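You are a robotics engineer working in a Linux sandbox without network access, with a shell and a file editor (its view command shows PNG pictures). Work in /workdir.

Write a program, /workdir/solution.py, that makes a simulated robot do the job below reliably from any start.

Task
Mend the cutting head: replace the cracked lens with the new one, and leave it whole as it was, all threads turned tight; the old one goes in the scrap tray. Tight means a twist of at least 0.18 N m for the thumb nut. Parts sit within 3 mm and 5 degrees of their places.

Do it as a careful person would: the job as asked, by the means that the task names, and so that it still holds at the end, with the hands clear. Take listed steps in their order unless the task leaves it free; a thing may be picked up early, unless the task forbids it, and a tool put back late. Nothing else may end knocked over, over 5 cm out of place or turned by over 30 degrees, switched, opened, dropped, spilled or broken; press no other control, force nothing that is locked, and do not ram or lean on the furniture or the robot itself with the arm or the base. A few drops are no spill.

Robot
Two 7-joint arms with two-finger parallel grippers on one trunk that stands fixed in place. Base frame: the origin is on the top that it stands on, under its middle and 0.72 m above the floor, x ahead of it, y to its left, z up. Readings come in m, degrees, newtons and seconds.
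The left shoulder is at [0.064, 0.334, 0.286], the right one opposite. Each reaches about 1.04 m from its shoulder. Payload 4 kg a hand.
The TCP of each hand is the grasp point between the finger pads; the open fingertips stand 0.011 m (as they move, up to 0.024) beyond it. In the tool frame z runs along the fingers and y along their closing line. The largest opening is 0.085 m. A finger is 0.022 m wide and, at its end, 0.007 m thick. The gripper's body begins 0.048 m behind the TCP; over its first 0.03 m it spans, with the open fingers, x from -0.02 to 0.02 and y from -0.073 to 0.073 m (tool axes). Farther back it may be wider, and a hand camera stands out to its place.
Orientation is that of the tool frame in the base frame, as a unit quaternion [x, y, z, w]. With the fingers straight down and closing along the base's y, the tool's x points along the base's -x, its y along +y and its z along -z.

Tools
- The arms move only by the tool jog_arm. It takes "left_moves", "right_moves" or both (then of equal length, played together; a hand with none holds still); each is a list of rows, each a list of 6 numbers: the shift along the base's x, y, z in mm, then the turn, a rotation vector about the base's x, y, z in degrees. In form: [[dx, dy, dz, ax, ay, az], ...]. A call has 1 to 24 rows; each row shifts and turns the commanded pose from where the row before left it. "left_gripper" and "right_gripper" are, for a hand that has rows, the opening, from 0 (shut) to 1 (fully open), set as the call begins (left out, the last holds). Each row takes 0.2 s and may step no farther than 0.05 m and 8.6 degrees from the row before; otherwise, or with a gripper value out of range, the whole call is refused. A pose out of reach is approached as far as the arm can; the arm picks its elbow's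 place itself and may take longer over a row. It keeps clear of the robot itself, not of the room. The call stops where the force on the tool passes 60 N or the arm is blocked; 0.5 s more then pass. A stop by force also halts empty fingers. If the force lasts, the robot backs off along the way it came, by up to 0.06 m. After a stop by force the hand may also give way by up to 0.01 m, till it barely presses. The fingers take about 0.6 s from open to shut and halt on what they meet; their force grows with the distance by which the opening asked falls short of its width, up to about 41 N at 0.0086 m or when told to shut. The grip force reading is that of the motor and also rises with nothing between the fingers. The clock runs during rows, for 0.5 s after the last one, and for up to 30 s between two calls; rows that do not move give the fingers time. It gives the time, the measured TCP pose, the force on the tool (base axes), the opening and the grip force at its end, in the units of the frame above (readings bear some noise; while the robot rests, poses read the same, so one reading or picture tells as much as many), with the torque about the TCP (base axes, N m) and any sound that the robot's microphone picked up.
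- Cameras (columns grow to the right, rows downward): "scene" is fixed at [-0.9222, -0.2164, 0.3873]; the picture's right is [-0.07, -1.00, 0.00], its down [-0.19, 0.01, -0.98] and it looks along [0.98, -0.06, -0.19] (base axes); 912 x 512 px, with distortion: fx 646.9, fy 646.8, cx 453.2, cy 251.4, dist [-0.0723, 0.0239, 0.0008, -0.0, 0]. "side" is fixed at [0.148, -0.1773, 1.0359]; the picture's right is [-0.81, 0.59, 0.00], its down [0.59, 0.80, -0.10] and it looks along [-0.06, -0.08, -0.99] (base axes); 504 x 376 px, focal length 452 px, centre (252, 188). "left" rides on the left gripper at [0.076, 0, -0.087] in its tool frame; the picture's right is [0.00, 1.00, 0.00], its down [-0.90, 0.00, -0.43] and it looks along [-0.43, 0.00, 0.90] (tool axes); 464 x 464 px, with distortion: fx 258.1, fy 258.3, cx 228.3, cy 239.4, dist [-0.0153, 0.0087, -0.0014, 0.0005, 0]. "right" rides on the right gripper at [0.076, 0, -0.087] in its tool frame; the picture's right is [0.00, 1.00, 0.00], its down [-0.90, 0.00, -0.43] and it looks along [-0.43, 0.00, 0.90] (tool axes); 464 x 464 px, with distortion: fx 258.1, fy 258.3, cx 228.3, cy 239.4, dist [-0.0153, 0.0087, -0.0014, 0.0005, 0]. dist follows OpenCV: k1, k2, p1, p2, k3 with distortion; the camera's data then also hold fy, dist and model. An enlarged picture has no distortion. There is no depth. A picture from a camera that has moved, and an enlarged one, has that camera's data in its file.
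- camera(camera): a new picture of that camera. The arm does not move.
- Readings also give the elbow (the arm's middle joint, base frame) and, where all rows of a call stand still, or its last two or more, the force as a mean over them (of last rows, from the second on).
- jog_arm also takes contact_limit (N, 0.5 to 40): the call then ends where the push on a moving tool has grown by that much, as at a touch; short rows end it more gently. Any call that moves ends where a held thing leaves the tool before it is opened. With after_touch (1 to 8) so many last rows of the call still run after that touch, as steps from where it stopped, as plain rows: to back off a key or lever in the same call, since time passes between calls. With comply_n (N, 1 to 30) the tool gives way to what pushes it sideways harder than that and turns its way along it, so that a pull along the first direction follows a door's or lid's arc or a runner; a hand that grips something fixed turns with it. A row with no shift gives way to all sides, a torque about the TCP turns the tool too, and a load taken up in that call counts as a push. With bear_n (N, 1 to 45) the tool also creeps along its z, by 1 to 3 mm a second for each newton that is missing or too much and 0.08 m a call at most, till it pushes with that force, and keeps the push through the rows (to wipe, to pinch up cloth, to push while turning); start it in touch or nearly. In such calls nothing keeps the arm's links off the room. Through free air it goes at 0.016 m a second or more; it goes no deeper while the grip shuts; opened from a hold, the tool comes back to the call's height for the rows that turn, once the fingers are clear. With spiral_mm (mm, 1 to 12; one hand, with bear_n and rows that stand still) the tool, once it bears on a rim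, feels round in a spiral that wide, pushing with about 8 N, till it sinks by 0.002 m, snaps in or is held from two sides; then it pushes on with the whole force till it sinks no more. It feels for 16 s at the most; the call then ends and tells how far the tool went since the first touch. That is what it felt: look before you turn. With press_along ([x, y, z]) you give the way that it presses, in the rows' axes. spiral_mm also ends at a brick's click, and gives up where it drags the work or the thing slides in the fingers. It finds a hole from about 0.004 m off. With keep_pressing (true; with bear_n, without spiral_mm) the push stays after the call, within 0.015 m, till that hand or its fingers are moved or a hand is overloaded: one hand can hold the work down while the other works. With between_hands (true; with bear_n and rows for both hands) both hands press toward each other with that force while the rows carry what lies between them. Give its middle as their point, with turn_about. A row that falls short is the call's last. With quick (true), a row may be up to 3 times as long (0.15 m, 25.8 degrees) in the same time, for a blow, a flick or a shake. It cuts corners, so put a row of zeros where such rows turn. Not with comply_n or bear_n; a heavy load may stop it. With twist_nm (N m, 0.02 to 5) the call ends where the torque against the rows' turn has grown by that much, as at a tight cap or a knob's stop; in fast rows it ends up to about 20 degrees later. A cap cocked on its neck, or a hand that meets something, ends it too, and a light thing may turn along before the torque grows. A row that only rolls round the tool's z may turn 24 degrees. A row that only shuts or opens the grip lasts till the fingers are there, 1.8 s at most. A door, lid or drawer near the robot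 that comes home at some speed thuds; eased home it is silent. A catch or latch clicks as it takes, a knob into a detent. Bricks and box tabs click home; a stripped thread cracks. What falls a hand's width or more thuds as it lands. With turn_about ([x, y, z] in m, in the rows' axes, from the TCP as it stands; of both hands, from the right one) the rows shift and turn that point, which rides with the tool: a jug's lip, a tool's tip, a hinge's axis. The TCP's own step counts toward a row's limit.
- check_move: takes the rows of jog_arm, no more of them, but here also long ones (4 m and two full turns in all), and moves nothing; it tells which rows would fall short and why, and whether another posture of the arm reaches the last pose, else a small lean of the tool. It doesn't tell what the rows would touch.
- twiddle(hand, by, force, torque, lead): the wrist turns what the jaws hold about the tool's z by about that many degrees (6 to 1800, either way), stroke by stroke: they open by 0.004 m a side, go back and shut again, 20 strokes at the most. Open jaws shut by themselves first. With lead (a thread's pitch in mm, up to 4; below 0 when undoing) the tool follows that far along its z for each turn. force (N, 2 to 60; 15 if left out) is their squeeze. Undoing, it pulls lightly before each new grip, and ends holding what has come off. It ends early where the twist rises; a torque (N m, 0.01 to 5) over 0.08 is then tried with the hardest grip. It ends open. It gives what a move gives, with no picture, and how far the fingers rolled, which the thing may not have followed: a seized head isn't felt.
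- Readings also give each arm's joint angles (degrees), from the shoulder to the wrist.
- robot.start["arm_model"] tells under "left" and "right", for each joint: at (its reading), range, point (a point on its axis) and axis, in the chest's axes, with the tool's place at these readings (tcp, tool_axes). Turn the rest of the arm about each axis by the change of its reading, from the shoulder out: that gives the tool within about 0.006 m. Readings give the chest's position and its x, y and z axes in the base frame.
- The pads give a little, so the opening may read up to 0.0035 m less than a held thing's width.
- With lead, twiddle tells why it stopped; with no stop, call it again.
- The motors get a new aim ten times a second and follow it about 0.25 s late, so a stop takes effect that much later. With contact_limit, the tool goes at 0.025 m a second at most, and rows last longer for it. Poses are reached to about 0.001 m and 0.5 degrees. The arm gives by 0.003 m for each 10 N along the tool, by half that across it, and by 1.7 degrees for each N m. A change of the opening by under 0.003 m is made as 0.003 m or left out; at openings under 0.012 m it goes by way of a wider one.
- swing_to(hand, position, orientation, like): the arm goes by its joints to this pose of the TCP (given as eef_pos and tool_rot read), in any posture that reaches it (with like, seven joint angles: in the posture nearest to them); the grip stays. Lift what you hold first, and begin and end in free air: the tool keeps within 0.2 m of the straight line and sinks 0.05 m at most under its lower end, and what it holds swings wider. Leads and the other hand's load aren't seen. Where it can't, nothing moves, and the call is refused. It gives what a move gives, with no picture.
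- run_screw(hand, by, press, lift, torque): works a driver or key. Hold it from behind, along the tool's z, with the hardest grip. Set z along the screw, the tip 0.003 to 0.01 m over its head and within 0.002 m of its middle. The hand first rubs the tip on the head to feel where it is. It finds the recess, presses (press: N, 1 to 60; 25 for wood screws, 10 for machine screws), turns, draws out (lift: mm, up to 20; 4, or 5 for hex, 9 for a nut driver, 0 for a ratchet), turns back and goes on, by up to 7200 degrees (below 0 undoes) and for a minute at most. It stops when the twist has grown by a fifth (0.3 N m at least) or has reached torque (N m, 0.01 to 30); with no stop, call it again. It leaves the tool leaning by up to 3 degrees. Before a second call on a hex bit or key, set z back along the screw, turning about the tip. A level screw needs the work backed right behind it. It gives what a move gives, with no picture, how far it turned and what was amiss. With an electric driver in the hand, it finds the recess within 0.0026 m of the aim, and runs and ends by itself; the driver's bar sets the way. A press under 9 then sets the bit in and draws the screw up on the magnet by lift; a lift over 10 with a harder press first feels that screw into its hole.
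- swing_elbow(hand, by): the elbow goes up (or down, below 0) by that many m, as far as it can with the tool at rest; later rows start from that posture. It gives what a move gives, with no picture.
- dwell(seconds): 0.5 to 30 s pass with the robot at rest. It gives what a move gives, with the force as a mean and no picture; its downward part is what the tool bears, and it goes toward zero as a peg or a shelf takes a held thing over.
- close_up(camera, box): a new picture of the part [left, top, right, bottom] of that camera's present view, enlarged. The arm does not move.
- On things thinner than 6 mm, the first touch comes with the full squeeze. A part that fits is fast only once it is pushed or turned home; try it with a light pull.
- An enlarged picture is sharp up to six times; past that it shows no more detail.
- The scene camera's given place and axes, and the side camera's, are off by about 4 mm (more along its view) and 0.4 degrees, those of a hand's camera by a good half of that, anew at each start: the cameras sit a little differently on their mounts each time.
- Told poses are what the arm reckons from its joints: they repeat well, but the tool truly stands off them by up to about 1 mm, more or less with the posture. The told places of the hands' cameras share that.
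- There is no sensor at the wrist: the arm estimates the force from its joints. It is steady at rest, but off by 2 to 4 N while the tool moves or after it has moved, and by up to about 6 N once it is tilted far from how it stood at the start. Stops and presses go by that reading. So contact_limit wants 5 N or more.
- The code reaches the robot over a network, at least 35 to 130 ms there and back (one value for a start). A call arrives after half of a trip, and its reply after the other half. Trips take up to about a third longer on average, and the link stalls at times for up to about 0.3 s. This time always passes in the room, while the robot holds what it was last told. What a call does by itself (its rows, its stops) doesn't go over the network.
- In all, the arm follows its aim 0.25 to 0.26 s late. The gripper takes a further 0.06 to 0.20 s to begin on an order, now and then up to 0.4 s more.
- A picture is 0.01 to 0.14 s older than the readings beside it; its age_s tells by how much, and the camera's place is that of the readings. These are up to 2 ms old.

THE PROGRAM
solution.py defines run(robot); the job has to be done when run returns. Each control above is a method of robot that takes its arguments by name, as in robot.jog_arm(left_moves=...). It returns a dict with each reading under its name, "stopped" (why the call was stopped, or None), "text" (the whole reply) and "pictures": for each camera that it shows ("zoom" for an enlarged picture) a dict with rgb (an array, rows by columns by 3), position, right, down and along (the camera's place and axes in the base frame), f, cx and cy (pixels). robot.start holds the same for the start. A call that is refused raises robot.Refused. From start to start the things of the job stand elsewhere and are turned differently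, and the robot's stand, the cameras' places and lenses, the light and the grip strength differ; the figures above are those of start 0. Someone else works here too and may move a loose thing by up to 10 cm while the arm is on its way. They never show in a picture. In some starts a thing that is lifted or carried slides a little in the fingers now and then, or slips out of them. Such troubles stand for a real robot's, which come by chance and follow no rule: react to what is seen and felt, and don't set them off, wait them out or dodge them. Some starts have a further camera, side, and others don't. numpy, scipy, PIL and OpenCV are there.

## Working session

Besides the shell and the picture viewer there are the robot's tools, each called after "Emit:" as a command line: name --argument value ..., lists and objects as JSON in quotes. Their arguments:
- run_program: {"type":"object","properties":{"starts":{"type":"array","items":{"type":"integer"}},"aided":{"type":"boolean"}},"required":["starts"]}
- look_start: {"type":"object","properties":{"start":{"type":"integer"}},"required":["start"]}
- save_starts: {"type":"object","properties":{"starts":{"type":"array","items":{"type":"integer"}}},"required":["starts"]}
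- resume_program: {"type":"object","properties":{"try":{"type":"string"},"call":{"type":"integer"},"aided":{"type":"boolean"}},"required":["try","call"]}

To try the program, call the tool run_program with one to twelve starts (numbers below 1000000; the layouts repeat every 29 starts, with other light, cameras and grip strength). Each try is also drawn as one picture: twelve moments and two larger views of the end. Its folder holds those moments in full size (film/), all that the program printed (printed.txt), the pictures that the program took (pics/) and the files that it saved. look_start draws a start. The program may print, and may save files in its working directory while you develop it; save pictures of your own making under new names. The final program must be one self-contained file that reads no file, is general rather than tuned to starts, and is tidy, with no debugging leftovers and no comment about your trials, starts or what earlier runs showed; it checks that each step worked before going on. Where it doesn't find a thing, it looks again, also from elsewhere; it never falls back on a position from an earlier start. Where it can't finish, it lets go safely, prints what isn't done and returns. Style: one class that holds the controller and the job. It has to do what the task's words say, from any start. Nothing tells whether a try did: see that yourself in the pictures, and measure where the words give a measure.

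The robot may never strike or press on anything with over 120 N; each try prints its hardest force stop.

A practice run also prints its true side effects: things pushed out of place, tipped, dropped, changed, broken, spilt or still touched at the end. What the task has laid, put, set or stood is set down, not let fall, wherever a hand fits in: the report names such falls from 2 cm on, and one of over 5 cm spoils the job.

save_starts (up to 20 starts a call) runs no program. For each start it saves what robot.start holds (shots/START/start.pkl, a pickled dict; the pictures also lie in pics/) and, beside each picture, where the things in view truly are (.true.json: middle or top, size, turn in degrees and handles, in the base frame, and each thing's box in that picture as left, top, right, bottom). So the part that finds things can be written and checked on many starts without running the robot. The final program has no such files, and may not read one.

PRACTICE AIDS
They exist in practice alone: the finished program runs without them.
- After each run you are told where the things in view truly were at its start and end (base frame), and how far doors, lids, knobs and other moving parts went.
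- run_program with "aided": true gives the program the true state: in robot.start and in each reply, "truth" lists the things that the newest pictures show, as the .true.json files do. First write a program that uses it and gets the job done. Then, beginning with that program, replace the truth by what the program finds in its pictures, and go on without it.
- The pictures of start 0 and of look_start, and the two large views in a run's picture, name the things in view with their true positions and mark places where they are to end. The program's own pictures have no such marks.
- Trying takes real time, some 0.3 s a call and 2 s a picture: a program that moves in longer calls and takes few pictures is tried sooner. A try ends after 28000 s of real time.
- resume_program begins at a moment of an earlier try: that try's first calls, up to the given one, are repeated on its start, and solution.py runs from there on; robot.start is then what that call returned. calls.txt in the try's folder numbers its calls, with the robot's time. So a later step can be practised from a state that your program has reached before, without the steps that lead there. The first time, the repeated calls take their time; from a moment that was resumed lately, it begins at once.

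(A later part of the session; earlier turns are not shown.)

```bash
cd /workdir && ls && ls dev runs && wc -l dev/main.py && sed -n 1,420p dev/main.py
```

```text
__pycache__
dev
pics
runs
shots
solution.py
start0
dev:
a.png
base.py
e_.py
ed.py
fake.py
kin.py
lg.sh
m0.png
m12.png
m18.png
m24.png
m6.png
main.py
main_013.py
masks.py
mk.sh
mont.py
pic.py
t.py
t1.py
t2.py
t3.py
t4.py
t5.py
t6.py
t7.py
t_.py
tail.py
tr.py
vis.py

runs:
003_start3
004_start0
005_start0
006_start0
007_start0
008_start11
008_start14
008_start27
009_start9
010_start29
010_start30
010_start32
010_start33
010_start37
010_start39
010_start40
010_start41
010_start46
010_start49
010_start53
010_start57
011_start3
011_start9
012_start0
012_start1
012_start10
012_start11
012_start12
012_start17
012_start2
012_start20
012_start24
012_start28
012_start4
012_start8
013_start0
013_start10
013_start11
013_start12
013_start13
013_start17
013_start2
013_start22
013_start23
013_start27
013_start5
013_start9
1320 dev/main.py
"""Mend the cutting head: take it apart, swap the lens, build it up again and tighten the nuts.

Lengths are in m and angles in degrees. A pose is a 4 x 4 matrix; a state is the same as
(x, y, z, yaw, pitch, roll). A part's frame lies in the middle of its underside. A hand's frame
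lies in its TCP, with z toward the wrist and x toward the camera. An outline is a rounded
rectangle: (half length, half width, corner radius).
"""
import itertools
import re
from types import SimpleNamespace

import cv2
import numpy as np
from scipy.ndimage import distance_transform_edt, gaussian_filter1d
from scipy.optimize import least_squares
from scipy.spatial.distance import cdist
from scipy.spatial.transform import Rotation

# The robot.
SIDE = {'left': 1, 'right': -1}
OTHER = {'left': 'right', 'right': 'left'}
UPPER_ARM, FOREARM, WRIST = 0.4207, 0.3144, 0.3095
FULL_OPENING, OPENING, STROKE_OPENING = 0.085, 0.044, 0.034
FINGERTIP, PAD, PAD_END = 0.0235, 0.016, 0.019
MOST_LEAN = 58
CAMERA = np.array([0.076, 0.0, 0.087])
STATIONS = ((0.34, 0.24, -10), (0.30, 0.21, -85), (0.36, 0.45, 50), (0.52, 0.22, -10), (0.2, 0.66, 120))
STATION_HEIGHT = 0.40
FOLDED = np.array([0, -25, 110, 80, 23, 92, 0])

# The things.
PLATE = (0.04608, 0.01808, 0.0083)
KNOB, SHANK, HOLE, CONE = (0.0127,) * 3, (0.0065,) * 3, (0.0033,) * 3, (0.012,) * 3
TRAY, TRAY_INSIDE = (0.075, 0.055, 0.002), (0.067, 0.047, 0.002)
TRAY_FLOOR = 0.004
HEAD_FOOT = (((0.05, 0.039, 0.002), 0.005), ((0.071, 0.012, 0.002), 0.008),
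             ((0.03, 0.025, 0.002), 0.015), (PLATE, 0.036))
STUD, STUD_TOP, THREAD_TOP, HEAD_TOP = 0.034, 0.094, 0.090, 0.119
LEAD = 0.001 / 360
THREAD = (THREAD_TOP - 0.084) / LEAD
TIGHT = ((12, 0.23), (36, 0.19))  # so many torque readings in a row with this mean, in N m
OVER_STUDS, OVER_BENCH = 0.110, 0.055
LOOSE = ('bench', 'tray', 'astray')

# Colours, once the bench is balanced to BENCH_RGB: ranges of hue, saturation and value.
BENCH_RGB = np.array([0.33, 0.49, 0.42])
COLOURS = {
    'green': ((132, 172), (0.17, 0.6), (0.16, 0.85)),
    'gold': ((36, 64), (0.33, 1), (0.3, 9)),
    'red': ((-18, 14), (0.45, 1), (0.1, 9)),
    'blue': ((200, 238), (0.45, 1), (0.3, 9)),
    'copper': ((10, 38), (0.45, 1), (0.2, 9)),
    'silver': ((-30, 330), (0, 0.17), (0.42, 9)),
    'black': ((-30, 330), (0, 1), (0, 0.3)),
}

# The map of the bench.
CELL, CORNER, CELLS = 0.0025, np.array([-0.3, -0.9]), (480, 720)
COARSE = 4
LEVELS = np.array([0, 0.015, 0.03, 0.05, 0.07, 0.09, 0.12, 0.15, 0.18, 0.21, 0.24, 0.275])


def frame(x=0.0, y=0.0, z=0.0, yaw=0.0, pitch=0.0, roll=0.0):
    """The pose of a state; arrays give a stack of poses."""
    state = np.stack(np.broadcast_arrays(x, y, z, yaw, pitch, roll), -1).astype(float)
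    pose = np.zeros(state.shape[:-1] + (4, 4))
    turn = Rotation.from_euler('ZYX', state[..., 3:].reshape(-1, 3), degrees=True)
    pose[..., :3, :3] = turn.as_matrix().reshape(state.shape[:-1] + (3, 3))
    pose[..., :3, 3] = state[..., :3]
    pose[..., 3, 3] = 1
    return pose


def state_of(pose):
    angles = np.stack([np.arctan2(pose[..., 1, 0], pose[..., 0, 0]),
                       -np.arcsin(np.clip(pose[..., 2, 0], -1, 1)),
                       np.arctan2(pose[..., 2, 1], pose[..., 2, 2])], -1)
    return np.concatenate([pose[..., :3, 3], np.degrees(angles)], -1)


def carry(pose, points):
    return np.asarray(points) @ np.swapaxes(pose[..., :3, :3], -1, -2) + pose[..., None, :3, 3]


def wrap(angle):
    return (angle + 180) % 360 - 180


def combinations(*values):
    """Every combination of the values, as one flat array for each of them."""
    return [axis.ravel() for axis in np.meshgrid(*values, indexing='ij')]


def line(start, end, step, turn):
    """States from just after start up to end, no more than a step and a turn apart."""
    change = end - start
    count = max(1, np.ceil(np.linalg.norm(change[:3]) / step), np.ceil(np.linalg.norm(change[3:]) / turn))
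    return start + change * np.arange(1, count + 1)[:, None] / count


def outside(outline, x, y):
    """How far points lie outside an outline; below 0 within it."""
    length, width, radius = outline
    x, y = np.abs(x) - length + radius, np.abs(y) - width + radius
    return np.hypot(np.maximum(x, 0), np.maximum(y, 0)) + np.minimum(np.maximum(x, y), 0) - radius


def rim(outline, z=0.0, spacing=0.003):
    """Points along an outline, and their outward normals."""
    length, width, radius = outline
    count = max(2, round(1.6 * radius / spacing))
    angles = np.radians((np.arange(4 * count) + 0.5) * 90 / count)
    normals = [np.c_[np.cos(angles), np.sin(angles)]]
    points = [np.sign(normals[0]) * (length - radius, width - radius) + radius * normals[0]]
    for normal in np.array([(1, 0), (-1, 0), (0, 1), (0, -1)]):
        half = (width if normal[0] else length) - radius
        steps = np.linspace(-half, half, round(2 * half / spacing))[:, None]
        points.append(normal * (length, width) + steps * normal[::-1])
        normals.append(normal + 0 * steps)
    points, normals = np.vstack(points), np.vstack(normals)
    return np.c_[points, np.full(len(points), z)], np.c_[normals, np.zeros(len(points))]


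def prism(outline, low, high, spacing=0.008):
    return np.vstack([rim(outline, z, spacing)[0] for z in (low, high)])


def project(picture, points):
    ray = points - picture['position']
    depth = np.maximum(ray @ picture['along'], 1e-3)
    x, y = ray @ picture['right'] / depth, ray @ picture['down'] / depth
    k1, k2, p1, p2, k3 = picture.get('dist', np.zeros(5))
    x, y = np.clip(x, -2, 2), np.clip(y, -2, 2)
    r = x * x + y * y
    gain = 1 + r * (k1 + r * (k2 + r * k3))
    u = x * gain + 2 * p1 * x * y + p2 * (r + 2 * x * x)
    v = y * gain + 2 * p2 * x * y + p1 * (r + 2 * y * y)
    return np.stack([picture['cx'] + picture['f'] * u, picture['cy'] + picture.get('fy', picture['f']) * v], -1)


def silhouette(picture, pose, pieces):
    """Points on the contour that a body of convex pieces shows in a picture, and the contour's way there."""
    pixels = [project(picture, carry(pose, piece)).astype(np.float32) for piece in pieces]
    hulls = [cv2.convexHull(corners, clockwise=True, returnPoints=False)[:, 0] for corners in pixels]
    points, ways = [], []
    for piece, hull in zip(pieces, hulls):
        for corner, way in zip(piece[hull], piece[np.roll(hull, -1)] - piece[hull]):
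            count = max(1, round(15 * np.linalg.norm(way) / np.ptp(piece)))
            points += [corner + way * (k + 0.5) / count for k in range(count)]
            ways += [way / np.linalg.norm(way)] * count
    shown = [all(cv2.pointPolygonTest(corners[hull], pixel, True) < 0.5 for corners, hull in zip(pixels, hulls))
             for pixel in project(picture, carry(pose, points)).tolist()]
    return np.array(points)[shown], np.array(ways)[shown]


def sample(image, pixels, border=cv2.BORDER_CONSTANT):
    pixels = pixels.astype(np.float32)
    return cv2.remap(image, pixels[..., 0], pixels[..., 1], cv2.INTER_LINEAR, borderMode=border)


def look_up(grid, points):
    index = np.clip(np.rint((points[..., :2] - CORNER) / CELL).astype(int), 0, np.array(CELLS) - 1)
    return grid[index[..., 0], index[..., 1]]


def stamp(grid, points, value):
    """Fill the convex hull of the points in a map."""
    corners = np.rint((points[:, :2] - CORNER) / CELL).astype(np.int32)[:, ::-1]
    cv2.fillConvexPoly(grid, cv2.convexHull(np.ascontiguousarray(corners)), float(value))


def widen(grid, margin):
    size = 2 * round(margin / CELL) + 1
    return cv2.dilate(grid, cv2.getStructuringElement(cv2.MORPH_ELLIPSE, (size, size)))


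class HeadMender:
    """Controls both arms and does the job."""

    def __init__(self, robot):
        self.robot = robot
        self.reading = dict(robot.start)
        self.chest = np.array(robot.start['chest position'])
        self.shoulder = {hand: self.chest + robot.start['arm_model'][hand]['point'][1] for hand in SIDE}
        self.aim = {hand: self.measured(hand) for hand in SIDE}
        self.hand = None
        self.fitter = None
        self.folded = {}
        self.rest = {}
        self.held = None
        self.grasp = None
        self.hand_points = self.hand_model()

        self.balance = {}
        self.camera_error = {}
        self.head_measured_by = None
        x, y = np.meshgrid(*(CORNER[i] + CELL * np.arange(CELLS[i]) for i in (0, 1)), indexing='ij')
        self.ground = np.stack([x, y, 0 * x], -1)
        self.relief = np.full(CELLS, LEVELS[-1], np.float32)
        self.bench = np.zeros(CELLS, np.float32)
        self.crest = np.zeros(CELLS, np.float32)

        self.head = self.thing('cutting head', 'silver', PLATE, 0.084)
        self.tray = self.thing('scrap tray', 'red', TRAY, 0.03)
        self.old_lens = self.thing('cracked lens', 'gold', PLATE, 0.012, frame(z=0.036))
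        self.new_lens = self.thing('new lens', 'gold', PLATE, 0.012, frame(z=0.036))
        self.covers = [self.thing('spacer plate', 'red', PLATE, 0.010, frame(z=0.048)),
                       self.thing('window cell', 'blue', PLATE, 0.012, frame(z=0.058)),
                       self.thing('nozzle block', 'silver', PLATE, 0.014, frame(z=0.070),
                                  [prism(PLATE, 0, 0.014), prism(CONE, 0.014, 0.033)])]
        self.nuts = [self.thing(name, 'black', KNOB, 0.035, frame(x=x, z=0.084),
                                [prism(KNOB, 0.0226, 0.035, 0.002), prism(SHANK, 0, 0.0226, 0.002)])
                     for name, x in (('first thumb nut', STUD), ('second thumb nut', -STUD))]
        self.parts = [self.old_lens, self.new_lens, *self.covers, *self.nuts]
        self.idle_twists = {hand: [] for hand in SIDE}

    @staticmethod
    def thing(name, colour, outline, height, seat=None, pieces=None):
        """A thing's record. Its place is 'head', 'bench', 'tray' or 'hand'; 'astray' where it has
        toppled or lies on something else; None while unknown."""
        pieces = pieces or [prism(outline, 0, height)]
        return SimpleNamespace(name=name, colour=colour, outline=outline, height=height, seat=seat,
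                               pieces=pieces, shell=np.vstack(pieces), middle=pieces[0].mean(0),
                               is_nut=outline == KNOB, pose=None, place=None, tight=True, misses=0)

    # ---------------------------------------------------------------- the job

    def mend(self):
        try:
            self.survey()
            self.choose_hand()
            for part in (*self.nuts, *self.covers[::-1]):
                self.bring(part, 'bench')
            self.bring(self.old_lens, 'tray' if self.can_bring(self.old_lens, self.hand, 'tray') else 'bench')
            for part in (self.new_lens, *self.covers, *self.nuts):
                self.bring(part, 'head')
            if self.old_lens.place == 'tray':
                self.revisit_tray()
            self.bring(self.old_lens, 'tray')
        except (RuntimeError, self.robot.Refused) as trouble:
            print(f'Stopped: {trouble}.')
        try:
            self.withdraw()
        except (RuntimeError, self.robot.Refused) as trouble:
            print(f'The hand could not withdraw: {trouble}.')
        self.report()

    def report(self):
        undone = [f'the {part.name} is not on the head' for part in self.parts[1:] if part.place != 'head']
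        undone += [f'the {nut.name} is not tightened' for nut in self.nuts if not nut.tight]
        if self.old_lens.place != 'tray':
            undone.append('the cracked lens is not in the scrap tray')
        print('Not done: ' + '; '.join(undone) + '.' if undone else 'The cutting head is mended.')

    def withdraw(self):
        """Set down whatever is still held and take the hand clear of the work."""
        if self.hand is None:
            return
        if self.still_held() and self.held.place == 'hand':
            part = self.held
            if not self.put(part, 'bench'):
                self.lower(frame(z=-carry(self.held_pose(), part.shell)[:, 2].min()) @ frame(*self.aim[self.hand]), 0.005)
                part.place, part.pose = 'astray', self.held_pose()
        self.release()
        self.travel(self.station(self.hand, 0))

    def survey(self):
        """Look the bench over with both hand cameras, map it and find head, new lens and tray."""
        for height, radius in ((0.02, 1.0), (0.1, 0.59)):
            goals = {}
            for hand, state in self.aim.items():
                out = state[:2] - self.shoulder[hand][:2]
                place = self.shoulder[hand][:2] + out * min(1, radius / np.linalg.norm(out))
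                goals[hand] = np.r_[place, np.clip(0.335, state[2], state[2] + height), state[3:]]
            self.move_both(goals)
        wanted = (self.head, self.new_lens, self.tray)
        for number in range(len(STATIONS)):
            if number >= 3 and all(thing.place for thing in wanted):
                break
            self.move_both({hand: state_of(self.station(hand, number)) for hand in SIDE})
            for hand in SIDE:
                self.rest.setdefault(hand, self.reading[hand + '_joint angles'])
                picture = self.look(hand)
                for thing in wanted:
                    if thing.place is None:
                        self.find(thing, picture)
        self.move_both({hand: state_of(self.station(hand, 0)) for hand in SIDE})
        for thing in wanted:
            if thing.place is None:
                raise RuntimeError(f'the {thing.name} is nowhere to be seen')
        for part in (self.old_lens, *self.covers, *self.nuts):
            part.place, part.pose = 'head', self.head.pose @ part.seat

    def choose_hand(self):
        """Work with the arm that gets at all the seats with the plainest grasps."""
        def awkwardness(hand):
            return sum(next((rank for rank, grasp in enumerate(self.grasps(part))
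                             if len(self.seatings(part, hand, grasp))), 99) for part in (self.old_lens, *self.nuts))
        self.fitter = min(SIDE, key=awkwardness)
        self.take_turn(self.fitter, self.head.pose)

    def bring(self, part, place):
        """Get a part to the head, the bench or the tray, whatever happens to it on the way."""
        for tries_left in range(12, -1, -1):
            if part.place is None:
                self.search(part)
            if part.place == place and (part.tight or place != 'head'):
                return
            if tries_left:
                stop = self.approach(part, place)
                if self.pick(part) and not self.put(part, stop):
                    break
        raise RuntimeError(f'the {part.name} would not go to the {place}')

    def approach(self, part, place):
        """Put a hand over the part, set for a grasp. Gives where that grasp can take the part:
        to the place itself, or to the bench, to be taken anew there."""
        for stop in dict.fromkeys((place, 'bench')):
            for hand in (self.hand, OTHER[self.hand]):
                if not self.can_bring(part, hand, stop):
                    continue
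                at_head = 'head' in (part.place, stop)
                self.take_turn(hand, self.head.pose if at_head else part.pose)
                if at_head and self.head_measured_by != hand:
                    self.measure_head()
                options = self.options(part, hand, stop)
                tried = list(itertools.islice(options, part.misses))
                for grasp, pose in itertools.chain(itertools.islice(options, 8), tried):
                    if self.travel(self.lifted(pose, part.place) @ grasp, pose @ grasp):
                        self.grasp, part.pose = grasp, pose
                        return stop
        raise RuntimeError(f'neither hand gets at the {part.name}')

    def pick(self, part):
        """From over the part: take it and lift it clear. Tells whether it is held."""
        source = part.place
        if source != 'head' and not (self.in_place(part, 0.008) and part.place != 'head'):
            return False
        over = self.lifted(part.pose, source) @ self.grasp
        self.align(over)
        taken = self.lower(part.pose @ self.grasp, 0.005) < 0.003 and self.take_hold(part)
        if taken and source == 'head' and part.is_nut:
            taken = self.unscrew(part)
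        if taken:
            part.place, part.misses = 'hand', 0
        else:
            part.misses += 1
            self.release()
        self.rise(over[2, 3] - self.aim[self.hand][2])
        if not taken:
            self.inspect(part)
        return self.still_held()

    def put(self, part, place):
        """Carry the held part to a place and leave it there. Tells whether the hand is rid of it."""
        for attempt in range(7):
            goal = next((goal for goal in self.goals(part, self.hand, self.grasp, place)[:8]
                         if self.travel(self.lifted(goal, place) @ self.grasp, goal @ self.grasp)), None)
            if not self.still_held():
                return True
            if goal is not None:
                self.measure_grasp(part)
                if (place != 'tray' or self.tray_in_place()) and self.leave(part, goal, place):
                    return True
            if goal is None or attempt > 2:
                place = 'bench'
        return not self.still_held()

    def leave(self, part, goal, place):
        """From over its goal: set the part down, let go and see where it is. Tells whether the hand is rid of it."""
        over = self.lifted(goal, place) @ self.grasp
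        self.align(over)
        if not (self.thread_on(part, goal) if place == 'head' else self.set_down(part, goal)):
            self.rise(over[2, 3] - self.aim[self.hand][2])
            return not self.still_held()
        part.place = place
        part.pose = frame(*goal[:2, 3], TRAY_FLOOR, state_of(goal)[3]) if place == 'tray' else goal
        screwed = place == 'head' and part.is_nut and self.screw(part)
        self.release()
        self.rise(over[2, 3] - self.aim[self.hand][2])
        if screwed and self.is_down(part):
            part.tight = True
        elif place == 'tray' and not self.tray_in_place():
            part.place = None
        else:
            self.inspect(part)
        return True

    def set_down(self, part, goal):
        """Lower the held part to its goal. Where something is in the way, the map notes it."""
        left = self.lower(frame(z=-0.001) @ goal @ self.grasp, 0.005)
        if left > 0.004 and self.holding():
            stamp(self.relief, carry(goal, part.shell), left)
        return left <= 0.004 and self.holding()

    def thread_on(self, part, seat):
        """Lower the held part over the studs: a plate onto its seat, a nut to the start of the thread."""
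        def at(height):
            return frame(z=height - seat[2, 3]) @ seat @ self.grasp
        self.align(at(STUD_TOP + 0.004))
        if self.lower(at(THREAD_TOP - 0.002), 0.0015) > 0.0035 and self.holding():
            self.drive(np.tile(self.aim[self.hand], (3, 1)), bear_n=8, spiral_mm=4)
            self.aim[self.hand] = self.measured(self.hand)
        if not self.holding() or self.held_pose()[2, 3] > THREAD_TOP + 0.002:
            return False
        if part.is_nut:
            return True
        down = frame(*self.aim[self.hand])
        down[2, 3] = at(seat[2, 3] - 0.0015)[2, 3]
        return self.lower(down, 0.004, 12) < 0.004 and self.holding()

    def tray_in_place(self):
        """Tells whether the tray stands where it stood; if not, it is found anew."""
        stayed = self.in_place(self.tray, 0.004)
        if self.tray.place is None:
            self.search(self.tray)
        return stayed

    def revisit_tray(self):
        """See that the cracked lens still lies in the tray."""
```

```bash
cd /workdir && sed -n 420,900p dev/main.py
```

```text
        """See that the cracked lens still lies in the tray."""
        if any(self.travel(view) for view in self.views(self.tray.pose[:3, 3], 0.2, 0.06, 0.04)):
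            if not (self.tray_in_place() and self.inspect(self.old_lens)):
                self.old_lens.place = None

    # ---------------------------------------------------------------- threads

    def unscrew(self, nut):
        """Turn the gripped nut stroke by stroke till it lifts off its stud. Tells whether it is held."""
        low, high = self.arc(nut, self.hand, self.plain_grasp(nut))
        turned, needed = 0, THREAD - 100 if nut.tight else 0
        nut.tight = False
        for _ in range(80):
            turned += self.turn(self.stroke(high, LEAD))
            if turned > needed and self.comes_free():
                return True
            if turned > 2 * THREAD:
                break
            if not self.regrip(nut, low, min(turned, THREAD) * LEAD):
                return False
        raise RuntimeError(f'the {nut.name} does not come off')

    def screw(self, nut):
        """Run the gripped nut down its thread, then go on in small steps till it is tight. The torque
        readings are noisy, so many are averaged. Tells whether the nut stayed on its stud."""
        low, high = self.arc(nut, self.hand, self.plain_grasp(nut))
        turned, caught, twists = 0, False, []
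        for _ in range(80):
            if turned < THREAD - 150:
                turned += self.turn(self.stroke(max(low, self.aim[self.hand][3] + turned - THREAD + 100), LEAD))
            if turned > 450 and not caught:
                caught = not self.comes_free()
                if not caught:
                    turned = 0
                    self.lower(frame(z=-0.006) @ frame(*self.aim[self.hand]), 0.0015)
            for state in self.stroke(low, LEAD, 8) if turned >= THREAD - 150 else ():
                turned += self.turn([state])
                twists.append(self.twist() - np.mean(self.idle_twists[self.hand]))
                if any(len(twists) >= count and np.mean(twists[-count:]) >= twist for count, twist in TIGHT):
                    return True
            if turned > 2 * THREAD:
                break
            if not self.regrip(nut, high, max(THREAD - turned, 0) * LEAD):
                return False
        raise RuntimeError(f'the {nut.name} does not get tight')

    def is_down(self, nut):
        """See whether a nut has come down its stud all the way."""
        picture = self.zoom(self.hand, carry(nut.pose, nut.shell))
        pose, quality = self.fit(nut, picture, nut.pose, (0.0002, 0.0002, 0.004, 0, 0, 0))
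        return quality > 0.25 and pose[2, 3] < nut.pose[2, 3] + 0.003

    def twist(self):
        return self.reading[self.hand + '_ft_torque'][2]

    def stroke(self, yaw, lead=0.0, rate=14):
        """States that turn the hand about the nut's axis toward a yaw, as far as the arm can, following the lead."""
        start = self.aim[self.hand]
        upright = abs(state_of(self.grasp)[4]) < 1
        axis = start[:2] if upright else (frame(*start) @ np.linalg.inv(self.grasp))[:2, 3]
        count = 1 + int(abs(yaw - start[3]) / (rate if upright else 8))
        angles = np.linspace(0, yaw - start[3], count + 1)[1:25]
        states = state_of(frame(*axis, angles * lead, angles) @ frame(*-axis) @ frame(*start))
        states[:, 3] = start[3] + angles
        short = self.first_short(states)
        return states if short is None else states[:max(short - 1, 0)]

    def turn(self, states):
        """Go through the states; gives the angle turned."""
        yaw = self.aim[self.hand][3]
        self.drive(states)
        return abs(self.aim[self.hand][3] - yaw)

    def regrip(self, nut, yaw, height):
        """Let go of the nut, turn back to a yaw and take it again, at a height over its seat."""
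        self.release(STROKE_OPENING)
        self.idle_twists[self.hand].append(self.twist())
        self.grasp = self.plain_grasp(nut)
        self.turn(self.stroke(yaw))
        self.idle_twists[self.hand].append(self.twist())
        self.resync()
        self.raise_elbow()
        x, y, z = (self.head.pose @ nut.seat)[:3, 3]
        self.align(frame(x, y, z + height, self.aim[self.hand][3]) @ self.grasp, 0.001)
        return self.take_hold(nut)

    def comes_free(self):
        """Pull lightly on the gripped nut; go back down if the thread holds it."""
        start, height = self.aim[self.hand], self.measured(self.hand)[2]
        self.drive(line(start, start + (0, 0, 0.004, 0, 0, 0), 0.002, 8))
        if self.measured(self.hand)[2] - height > 0.002:
            return True
        self.drive([start])
        return False

    # ---------------------------------------------------------------- choosing grasps and places

    @staticmethod
    def grasps(part):
        """Poses of the hand in the part's frame, the plainest first. A nut is taken from above to turn it,
        at a slant to stand it up, and from its side or end to end to shift it as it lies."""
        if part.is_nut:
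            above = frame(*part.middle, pitch=np.array([0, -6, 6, -12, 12])) @ frame(z=PAD)
            pitch = np.array([45, 35, -55, -48, 90, -90, 70, -70, 110, -110, 135, -135, 180])
            around = frame(*part.middle, pitch=pitch) @ frame(z=PAD_END)
            lean, shift, yaw = combinations([0, -15, 15, -30], [0, -0.005, 0.005], [90, -90])
            ends = frame(z=part.height / 2, pitch=90) @ frame(y=shift, yaw=yaw, pitch=lean) @ frame(z=PAD_END)
            return np.concatenate([above, around, ends])
        pitch, shift = combinations([0, -6, 6, -12, 12, -18, 18, -30], [0, -0.012, 0.012, -0.022, 0.022, -0.03, 0.03])
        order = np.argsort(np.abs(pitch) + 700 * np.abs(shift), kind='stable')
        height = 0.0105 + 0.011 * np.sin(np.radians(np.abs(pitch)))
        return (frame(x=shift, z=height, pitch=pitch) @ frame(z=PAD))[order]

    @staticmethod
    def stance(part, pitch):
        """The pose of a part that rests on the origin, tipped by a pitch."""
        pose = frame(pitch=pitch) @ frame(*-part.middle)
        return frame(z=-carry(pose, part.shell)[:, 2].min()) @ pose

    @staticmethod
    def likenesses(part):
        """The poses that the part's symmetry makes the same as its present one."""
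        if not part.is_nut:
            return part.pose @ frame(yaw=np.array([0, 180]))
        x, y, z = part.pose[:3, 2]
        yaw, pitch = np.degrees([np.arctan2(y, x), np.arctan2(np.hypot(x, y), z)])
        return frame(*part.pose[:3, 3], yaw, pitch) @ frame(yaw=np.arange(0, 360, 20))

    @staticmethod
    def lifted(pose, place):
        return frame(z=OVER_STUDS - pose[..., 2, 3] if place == 'head' else OVER_BENCH) @ pose

    def can_bring(self, part, hand, place):
        return next(self.options(part, hand, place), None) is not None

    def options(self, part, hand, place):
        """Grasps that suit the part both where it is and at the place, each with the part's pose
        turned the way in which the hand takes it."""
        heights = self.terrain(without=part)
        for grasp in self.grasps(part):
            if part.place == 'head':
                poses = self.seatings(part, hand, grasp)
            else:
                poses = self.likenesses(part)
                poses = self.handiest(hand, poses[self.workable(hand, poses, grasp, part.place, heights)], grasp,
                                      widen(heights, 0.012))
            if len(poses) and len(self.goals(part, hand, grasp, place)):
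                for pose in poses[:2]:
                    yield grasp, pose

    def goals(self, part, hand, grasp, place):
        """Poses at a place in which a part so grasped can be set down, the best first."""
        return {'head': self.seatings, 'bench': self.parkings, 'tray': self.scrappings}[place](part, hand, grasp)

    def seatings(self, part, hand, grasp):
        seat = self.head.pose @ part.seat
        if part.is_nut:
            low, high = self.arc(part, hand, grasp) if grasp[2, 2] > 0.9 else (0, 0)
            return frame(*seat[:3, 3], (low + high) / 2 + np.array([0, -25, 25])) if high - low > 60 else []
        poses = seat @ frame(yaw=np.array([0, 180]))
        heights = self.terrain(without=self.head)
        return self.handiest(hand, poses[self.workable(hand, poses, grasp, 'head', heights)], grasp,
                             widen(heights, 0.012))

    def arc(self, nut, hand, grasp):
        """The widest range of yaws through which the hand can turn a nut on its stud."""
        x, y, z = (self.head.pose @ nut.seat)[:3, 3]
        yaws = self.bearing(hand, np.array([x, y])) + np.arange(-150, 151, 5)
        good = self.workable(hand, frame(x, y, z, yaws), grasp, 'head', widen(self.terrain(without=self.head), 0.008))
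        runs = [list(run) for fits, run in itertools.groupby(range(len(yaws)), good.__getitem__) if fits]
        run = max(runs, key=len, default=[0])
        trim = max(len(run) - 45, 0) // 2
        return yaws[run[trim]], yaws[run[-1 - trim]]

    def plain_grasp(self, part):
        """The present grasp as it was meant, before the part slid."""
        return min(self.grasps(part), key=lambda grasp: np.abs(grasp - self.grasp)[:3, :3].sum())

    def parkings(self, part, hand, grasp):
        """Poses on the bare bench, upright if the grasp allows. Else a nut is laid down, such that
        it can be stood up from there."""
        heights = self.terrain(without=part)
        for pitch in (0, -90, 90, 180) if part.is_nut else (0,):
            stance = self.stance(part, pitch)
            if (stance @ grasp)[2, 2] < np.cos(np.radians(MOST_LEAN)):
                continue
            poses, found = self.spots(part, hand, stance, grasp, heights), []
            for first in range(0, len(poses), 400):
                some = poses[first:first + 400]
                some = some[self.workable(hand, some, grasp, 'bench', widen(heights, 0.01))]
                if abs(pitch) == 90:
                    slanted = frame(*part.middle, 90 + pitch, 45) @ frame(z=PAD_END)
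                    some = some[self.workable(hand, some, slanted, 'bench', widen(heights, 0.025))]
                found += list(some)
                if len(found) > 150:
                    break
            if found:
                return [found[rank] for rank in (0, 3, 8, 16, 30, 50, 90, 150) if rank < len(found)]
        return []

    def spots(self, part, hand, stance, grasp, heights):
        """Poses with room all round, the nearest to the head first, and well in from the bench's edge.
        What one arm may have to pass to the other goes where both reach."""
        inland = distance_transform_edt(self.bench) * CELL
        room = distance_transform_edt((heights == 0) & (inland > 0.02)) * CELL
        spots = self.ground[::5, ::5][room[::5, ::5] > part.outline[1] + 0.022]
        posts = [shoulder[:2] for shoulder in self.shoulder.values()] + [(0, 0)]
        spots = spots[(cdist(spots[:, :2], posts) > (0.18, 0.18, 0.15)).all(1)]
        index, yaws = combinations(np.arange(len(spots)), np.arange(0, 360, 30))
        spots = spots[index]
        poses = frame(*spots.T, yaws + state_of(self.head.pose)[3]) @ stance
        gap = look_up(room, carry(poses, part.shell[::3])).min(1)
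        good = (gap > 0.022) & self.in_reach(hand, self.lifted(poses, 'bench') @ grasp, 0.02)
        good &= self.in_reach(hand, poses @ grasp, 0.02)
        cost = np.linalg.norm(spots - self.head.pose[:3, 3], axis=1) + 4 * np.maximum(0.045 - gap, 0)
        cost += 2 * np.maximum(0.12 - look_up(inland, spots), 0) + 3 * np.maximum(0.06 - spots[:, 0], 0)
        cost += 0.0006 * np.abs(self.wrist_turn(hand, poses @ grasp))
        if part is self.old_lens or hand != self.fitter:
            away = np.linalg.norm(spots[:, :2] - self.shoulder[OTHER[hand]][:2], axis=1)
            cost += 20 * np.maximum(np.abs(away - 0.48) - 0.2, 0)
        return poses[good][np.argsort(cost[good])]

    def scrappings(self, part, hand, grasp):
        """Poses on the tray's floor, as level and as near its middle as the arm allows."""
        x, y, yaw, pitch, roll = combinations([0, -0.012, 0.012], [0, -0.008, 0.008], np.arange(0, 360, 15),
                                              [0, -6, 6], [0, -6, 6])
        poses = self.tray.pose @ frame(x, y, TRAY_FLOOR, yaw, pitch, roll)
        poses[:, 2, 3] += TRAY_FLOOR - carry(poses, part.shell)[..., 2].min(1)
        fingers = carry(grasp, self.hand_points[self.hand_points[:, 2] < 0])
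        points = carry(np.linalg.inv(self.tray.pose) @ poses, np.vstack([part.shell, fingers]))
        gap = -outside(TRAY_INSIDE, points[..., 0], points[..., 1]).max(1)
        cost = np.hypot(pitch, roll) - 1000 * np.minimum(gap, 0.014) + 0.03 * np.abs(self.wrist_turn(hand, poses @ grasp))
        poses = poses[gap > 0.006][np.argsort(cost[gap > 0.006])]
        return poses[self.workable(hand, poses, grasp, 'tray', self.terrain(without=part))][::2]

    def handiest(self, hand, poses, grasp, heights):
        """The poses in order: first those with room for the hand and with the wrist least turned."""
        cramped = self.clearance(poses @ grasp, self.hand_points, heights) < 0
        return poses[np.argsort(np.abs(self.wrist_turn(hand, poses @ grasp)) + 100 * cramped)]

    def workable(self, hand, poses, grasp, place, heights):
        """For which poses of a part the hand can come down to it without touching anything else."""
        low, high = poses @ grasp, self.lifted(poses, place) @ grasp
        good = self.in_reach(hand, low, 0.006) & self.in_reach(hand, high, 0.006)
        good &= (low[:, 2, 2] > np.cos(np.radians(MOST_LEAN))) & (np.abs(low[:, 2, 1]) < 0.6)
        good[good] = self.clearance(low[good], self.hand_points, heights) > -0.001
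        return good

    # ---------------------------------------------------------------- models of the robot and the bench

    @staticmethod
    def hand_model():
        """Points on the undersides of the fingers, the gripper's body, the camera and the wrist."""
        half = OPENING / 2
        slabs = ((0, -0.011, 0.011, half + 0.008), (0.015, -0.011, 0.011, half + 0.012),
                 (0.036, -0.019, 0.019, half + 0.015), (0.048, -0.02, 0.02, half + 0.032),
                 (0.085, -0.025, 0.025, 0.069), (0.095, 0.04, 0.102, 0.024))
        points = [rim((0.046,) * 3, z, 0.012)[0] for z in (0.09, 0.2, WRIST)]
        for height, back, front, side in slabs:
            along = np.linspace(back, front, 2 + int((front - back) / 0.012))
            across = np.linspace(-side, side, 2 + int(side / 0.005))
            points.append(np.column_stack(combinations(along, across, height - FINGERTIP)))
        return np.vstack(points)

    def bearing(self, hand, points):
        out = points[..., :2] - self.shoulder[hand][:2]
        return np.degrees(np.arctan2(out[..., 1], out[..., 0]))

    def wrist_turn(self, hand, poses):
        """How far the last joint stands from the middle of its range."""
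        return wrap(state_of(poses)[..., 3] - self.bearing(hand, poses[..., :3, 3] + WRIST * poses[..., :3, 2]))

    def in_reach(self, hand, poses, margin=0.0):
        """Whether the arm, elbow up, reaches the poses with a margin to spare, its forearm above the clutter."""
        wrist = poses[..., :3, 3] + WRIST * poses[..., :3, 2]
        out = wrist - self.shoulder[hand]
        span, level = np.linalg.norm(out, axis=-1), np.linalg.norm(out[..., :2], axis=-1)
        bend = np.arccos(np.clip((FOREARM ** 2 + span ** 2 - UPPER_ARM ** 2) / (2 * FOREARM * span), -1, 1))
        slope = np.arctan2(out[..., 2], level) - bend
        forearm = np.concatenate([out[..., :2] * (np.cos(slope) / level)[..., None], np.sin(slope)[..., None]], -1)
        good = (span > 0.25 + 2 * margin) & (span < 0.731 - margin) & ((forearm * poses[..., :3, 2]).sum(-1) < 0.42)
        for points in (wrist, wrist - 0.08 * forearm, wrist - 0.16 * forearm):
            good &= points[..., 2] - 0.045 > look_up(self.crest, points)
        return good & (np.abs(self.wrist_turn(hand, poses)) < 165 - 1000 * margin)

    def terrain(self, without=None):
        """A map of heights: clutter as the cameras saw it, and the known things by their shapes."""
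        return np.maximum(self.clutter(), widen(self.solids(without), CELL))

    def clutter(self):
        heights = self.relief * self.bench
        for shoulder in self.shoulder.values():
            stamp(heights, rim((0.075,) * 3)[0] + shoulder, 0)
        return heights

    def solids(self, without=None):
        heights = np.zeros(CELLS, np.float32)
        for outline, top in ((TRAY, self.tray.height), (TRAY_INSIDE, TRAY_FLOOR)) if self.tray.place else ():
            stamp(heights, carry(self.tray.pose, rim(outline)[0]), top)
        tops = [rim((0.04,) * 3, 1)[0] + shoulder for shoulder in self.shoulder.values()]
        tops += [rim((0.055,) * 3, 0.12)[0], rim((0.06, 0.025, 0.02), 1)[0] - (0.04, 0, 0)]
        with_head = self.head.place and without is not self.head
        if with_head:
            tops += [carry(self.head.pose, rim(outline, top)[0]) for outline, top in HEAD_FOOT]
            tops += [carry(self.head.pose, rim(SHANK, STUD_TOP)[0] + (x, 0, 0)) for x in (STUD, -STUD)]
        tops += [carry(part.pose, piece) for part in self.parts for piece in part.pieces
                 if part is not without and (part.place in LOOSE or part.place == 'head' and with_head)]
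        for points in sorted(tops, key=lambda points: points[:, 2].max()):
            stamp(heights, points, points[:, 2].max())
        return heights

    @staticmethod
    def clearance(poses, points, heights):
        points = carry(poses, points)
        return (points[..., 2] - look_up(heights, points)).min(-1)

    def carve(self, picture):
        """Nothing stands where the camera sees through to the bare bench."""
        green = cv2.morphologyEx(self.mask(picture, 'green'), cv2.MORPH_OPEN, np.ones((3, 3)))
        green = cv2.morphologyEx(green, cv2.MORPH_CLOSE, np.ones((3, 3)))
        cells = cv2.resize(self.ground, None, fx=1 / COARSE, fy=1 / COARSE, interpolation=cv2.INTER_AREA)
        for level in LEVELS[LEVELS < picture['position'][2] - 0.05]:
            ray = cells + (0, 0, level) - picture['position']
            pixels = cv2.resize(project(picture, cells + (0, 0, level)), CELLS[::-1])
            steep = cv2.resize(np.linalg.norm(ray[..., :2], axis=-1) + 1.6 * ray[..., 2], CELLS[::-1]) < 0
            free = (sample(green, pixels) > 0.9) & steep
            self.relief[free] = np.minimum(self.relief[free], level)
        bare = cv2.erode((self.relief == 0).astype(np.uint8), np.ones((9, 9)))
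        count, patches, stats, _ = cv2.connectedComponentsWithStats(bare)
        areas = stats[1:, cv2.CC_STAT_AREA]
        if count > 1:
            self.bench[:] = 0
            stamp(self.bench, self.ground[np.isin(patches, 1 + np.flatnonzero(areas > 0.1 * areas.max()))], 1)
        self.crest = widen(self.clutter(), 0.06)

    # ---------------------------------------------------------------- seeing

    def picture(self, hand, reply, key):
        self.reading.update(reply)
        picture = {name: np.array(value, float) for name, value in reply['pictures'][key].items()
                   if name in ('rgb', 'position', 'right', 'down', 'along', 'f', 'fy', 'cx', 'cy', 'dist')}
        picture.update(hand=hand, hand_axes=frame(*self.measured(hand))[:3, :3])
        picture['position'] += picture['hand_axes'] @ self.camera_error.get(hand, np.zeros(3))
        rgb = picture['rgb'].astype(np.float32) / 255
        if hand not in self.balance:
            cast = np.log(np.maximum(rgb, 0.1) / BENCH_RGB)
            bench = (np.abs(cast @ (-0.5, 1, -0.5)) < 0.1) & (np.abs(cast @ (1, 0, -1)) < 0.6)
            if bench.mean() > 0.03:
                self.balance[hand] = (BENCH_RGB / np.median(rgb[bench], axis=0)).astype(np.float32)
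        gains = self.balance.get(hand, np.ones(3, np.float32))
        picture['rgb'] = np.minimum(rgb * gains, gains.min())
        picture['hsv'] = cv2.cvtColor(cv2.GaussianBlur(picture['rgb'], (0, 0), 0.7), cv2.COLOR_RGB2HSV)
        picture['hsv'][..., 0] = (picture['hsv'][..., 0] + 30) % 360 - 30
        return picture

    def look(self, hand):
        picture = self.picture(hand, self.robot.camera(camera=hand), hand)
        self.carve(picture)
        return picture

    def zoom(self, hand, points, margin=0.012):
        """An enlarged picture that shows the points."""
        pixels, scale = self.framing(hand, frame(*self.measured(hand)), points)
        size = len(self.robot.start['pictures'][hand]['rgb'])
        half = np.clip(np.ptp(pixels, axis=0).max() / 2 + margin * scale, size / 12, size / 2)
        middle = np.clip((pixels.min(0) + pixels.max(0)) / 2, half, size - half)
        box = [int(edge) for edge in (*(middle - half), *(middle + half))]
        return self.picture(hand, self.robot.close_up(camera=hand, box=box), 'zoom')

    def framing(self, hand, poses, points):
        """Where the hand's camera would show the points from these poses, and its pixels to the metre."""
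        camera = dict(self.robot.start['pictures'][hand], position=CAMERA, right=np.array([0, -1, 0]),
                      down=np.array([-0.902, 0, 0.432]), along=np.array([-0.432, 0, -0.902]))
        points = carry(np.linalg.inv(poses), points)
        return project(camera, points), camera['f'] / np.linalg.norm(points - CAMERA, axis=-1).mean()

    def mask(self, picture, colour):
        low, high = np.array(COLOURS[colour], float).T
        mask = (cv2.inRange(picture['hsv'], low, high) > 0).astype(np.float32)
        return mask * (1 - self.mask(picture, 'green')) if colour == 'black' else mask

    def marks(self, thing):
        """What a thing looks like from above: (colour, height, region, the share of it in that colour
        that scores nothing, and the share that scores in full)."""
        if thing is self.head:
            return (('black', HEAD_TOP - 0.004, lambda x, y: np.hypot(x - STUD, y) < 0.011, 0, 0.95),
                    ('black', HEAD_TOP - 0.004, lambda x, y: np.hypot(x + STUD, y) < 0.011, 0, 0.95),
                    ('copper', 0.09, lambda x, y: np.hypot(x, y) < 0.008, 0, 0.8),
                    ('silver', 0.084, lambda x, y: outside(PLATE, x, y) < 0, 0, 0.6),
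                    ('green', 0, lambda x, y: np.abs(np.hypot(x, 1.3 * y) - 0.09) < 0.012, 0, 0.4))
        core = 0.014 if thing.outline == PLATE else 0
        outline = np.add(thing.outline, 0.007 if thing is self.tray else 0)

        def body(x, y):
            return (outside(outline, x, y) < 0) & (np.hypot(x, y) >= core)

        def around(x, y):
            return np.abs(outside(outline, x, y) - 0.011) < 0.007

        height = thing.middle[2]
        return (thing.colour, height, body, 0, 1), (thing.colour, height, around, 1, 0), ('green', height, around, -1, 0.6)

    def candidates(self, thing, picture, floor):
        """Poses at which the picture looks like the thing, the likeliest first: on the bench, or with a
        higher floor, on top of the head."""
        step = 0.003
        marks = self.marks(thing)
        reach = np.arange(-1.2, 1.2, step / picture['position'][2]) * picture['position'][2]
        x, y = np.meshgrid(*(reach + middle for middle in picture['position'][:2]), indexing='ij')
        spots = np.stack([x, y, 0 * x + floor], -1)
        layers = [sample(self.mask(picture, mark[0]), project(picture, spots + (0, 0, mark[1]))) for mark in marks]
        u, v = np.mgrid[-35:36, -35:36] * step
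        best, best_yaw = np.zeros(x.shape), np.zeros(x.shape)
        for yaw in range(0, 180, 180 if thing.is_nut else 6):
            cos, sin = np.cos(np.radians(yaw)), np.sin(np.radians(yaw))
            score = 1
            for layer, (_, _, region, worst, enough) in zip(layers, marks):
                kernel = region(cos * u + sin * v, cos * v - sin * u).astype(np.float32)
                score = score * np.interp((cv2.filter2D(layer, -1, kernel / kernel.sum()) - worst) / (enough - worst), (0, 1), (0, 1))
            best_yaw[score > best] = yaw
            best = np.maximum(best, score)
        if floor:
            best[np.linalg.norm(spots[..., :2] - self.head.pose[:2, 3], axis=-1) > 0.05] = 0
        elif thing.is_nut:
            best[look_up(np.maximum(self.terrain(without=self.head), 1 - self.bench), spots) > 0.1] = 0
        for _ in range(5):
            at = np.unravel_index(best.argmax(), best.shape)
            if best[at] < 0.35:
                return
            yield frame(*spots[at], best_yaw[at])
            best[np.hypot(x - x[at], y - y[at]) < max(thing.outline[0], 0.02)] = 0

    def guesses(self, thing, picture, spot):
        """The ways in which a thing seen at a spot may rest: upright, and a nut on its side or its knob too."""
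        eye = picture['position']
        ray = carry(spot, [thing.middle])[0] - eye
        floor = spot[2, 3] or min(look_up(self.solids(), spot[:3, 3]), 0.015) * (thing.seat is not None)
        turns = [(0, 0), (0, 180), *((yaw, 90) for yaw in range(0, 360, 30))] if thing.is_nut else [(state_of(spot)[3], 0)]
        for yaw, pitch in turns:
            pose = frame(z=floor, yaw=yaw) @ self.stance(thing, pitch)
            middle = eye + ray * (carry(pose, [thing.middle])[0, 2] - eye[2]) / ray[2]
            yield frame(*middle[:2]) @ pose

    def find(self, thing, picture):
        """Look for a thing in a picture, and make sure of it in an enlarged one."""
        twins = [carry(other.pose, [other.middle])[0] - picture['position'] for other in self.parts
                 if other is not thing and other.colour == thing.colour and other.place in ('head', *LOOSE)]

        def is_twin(pose):
            ray = carry(pose, [thing.middle])[0] - picture['position']
            return any(np.linalg.norm(np.cross(twin, ray)) < 0.015 * np.linalg.norm(ray) for twin in twins)

        for floor in (0, THREAD_TOP) if thing.seat is not None and self.hand else (0,):
            for spot in itertools.filterfalse(is_twin, self.candidates(thing, picture, floor)):
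                guesses = np.array(list(self.guesses(thing, picture, spot)))
                close = self.zoom(picture['hand'], np.vstack(carry(guesses, thing.shell)))
                pose, quality = self.locate(thing, close, guesses)
                if quality < 0.55 or is_twin(pose):
                    continue
                if thing.colour == 'gold' and self.cracked(close, pose) != (thing is self.old_lens):
                    continue
                if look_up(self.relief, carry(pose, [thing.middle])[0]) > 0:
                    for outline in [foot for foot, _ in HEAD_FOOT] if thing is self.head else [thing.outline]:
                        stamp(self.relief, carry(pose, prism(np.add(outline, 0.014), -0.01, thing.height + 0.01)), 0)
                thing.misses = 0
                self.note(thing, pose)
                return True
        return False

    def note(self, thing, pose):
        """Record the pose in which a thing was seen, and what place that is."""
        thing.pose, points = pose, carry(pose, thing.shell)
        upright = pose[2, 2] > np.cos(np.radians(4))
        thing.place = 'bench' if upright and pose[2, 3] < 0.003 else 'astray'
        if thing.seat is not None and self.tray.place:
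            x, y, z = carry(np.linalg.inv(self.tray.pose), points).T
            if outside(TRAY, x, y).max() < 0.003 and z.max() < 0.04:
                thing.place = 'tray'
        if thing.seat is not None and self.head.place:
            seat = self.head.pose @ thing.seat
            x, y, z = pose[:3, 3] - seat[:3, 3]
```

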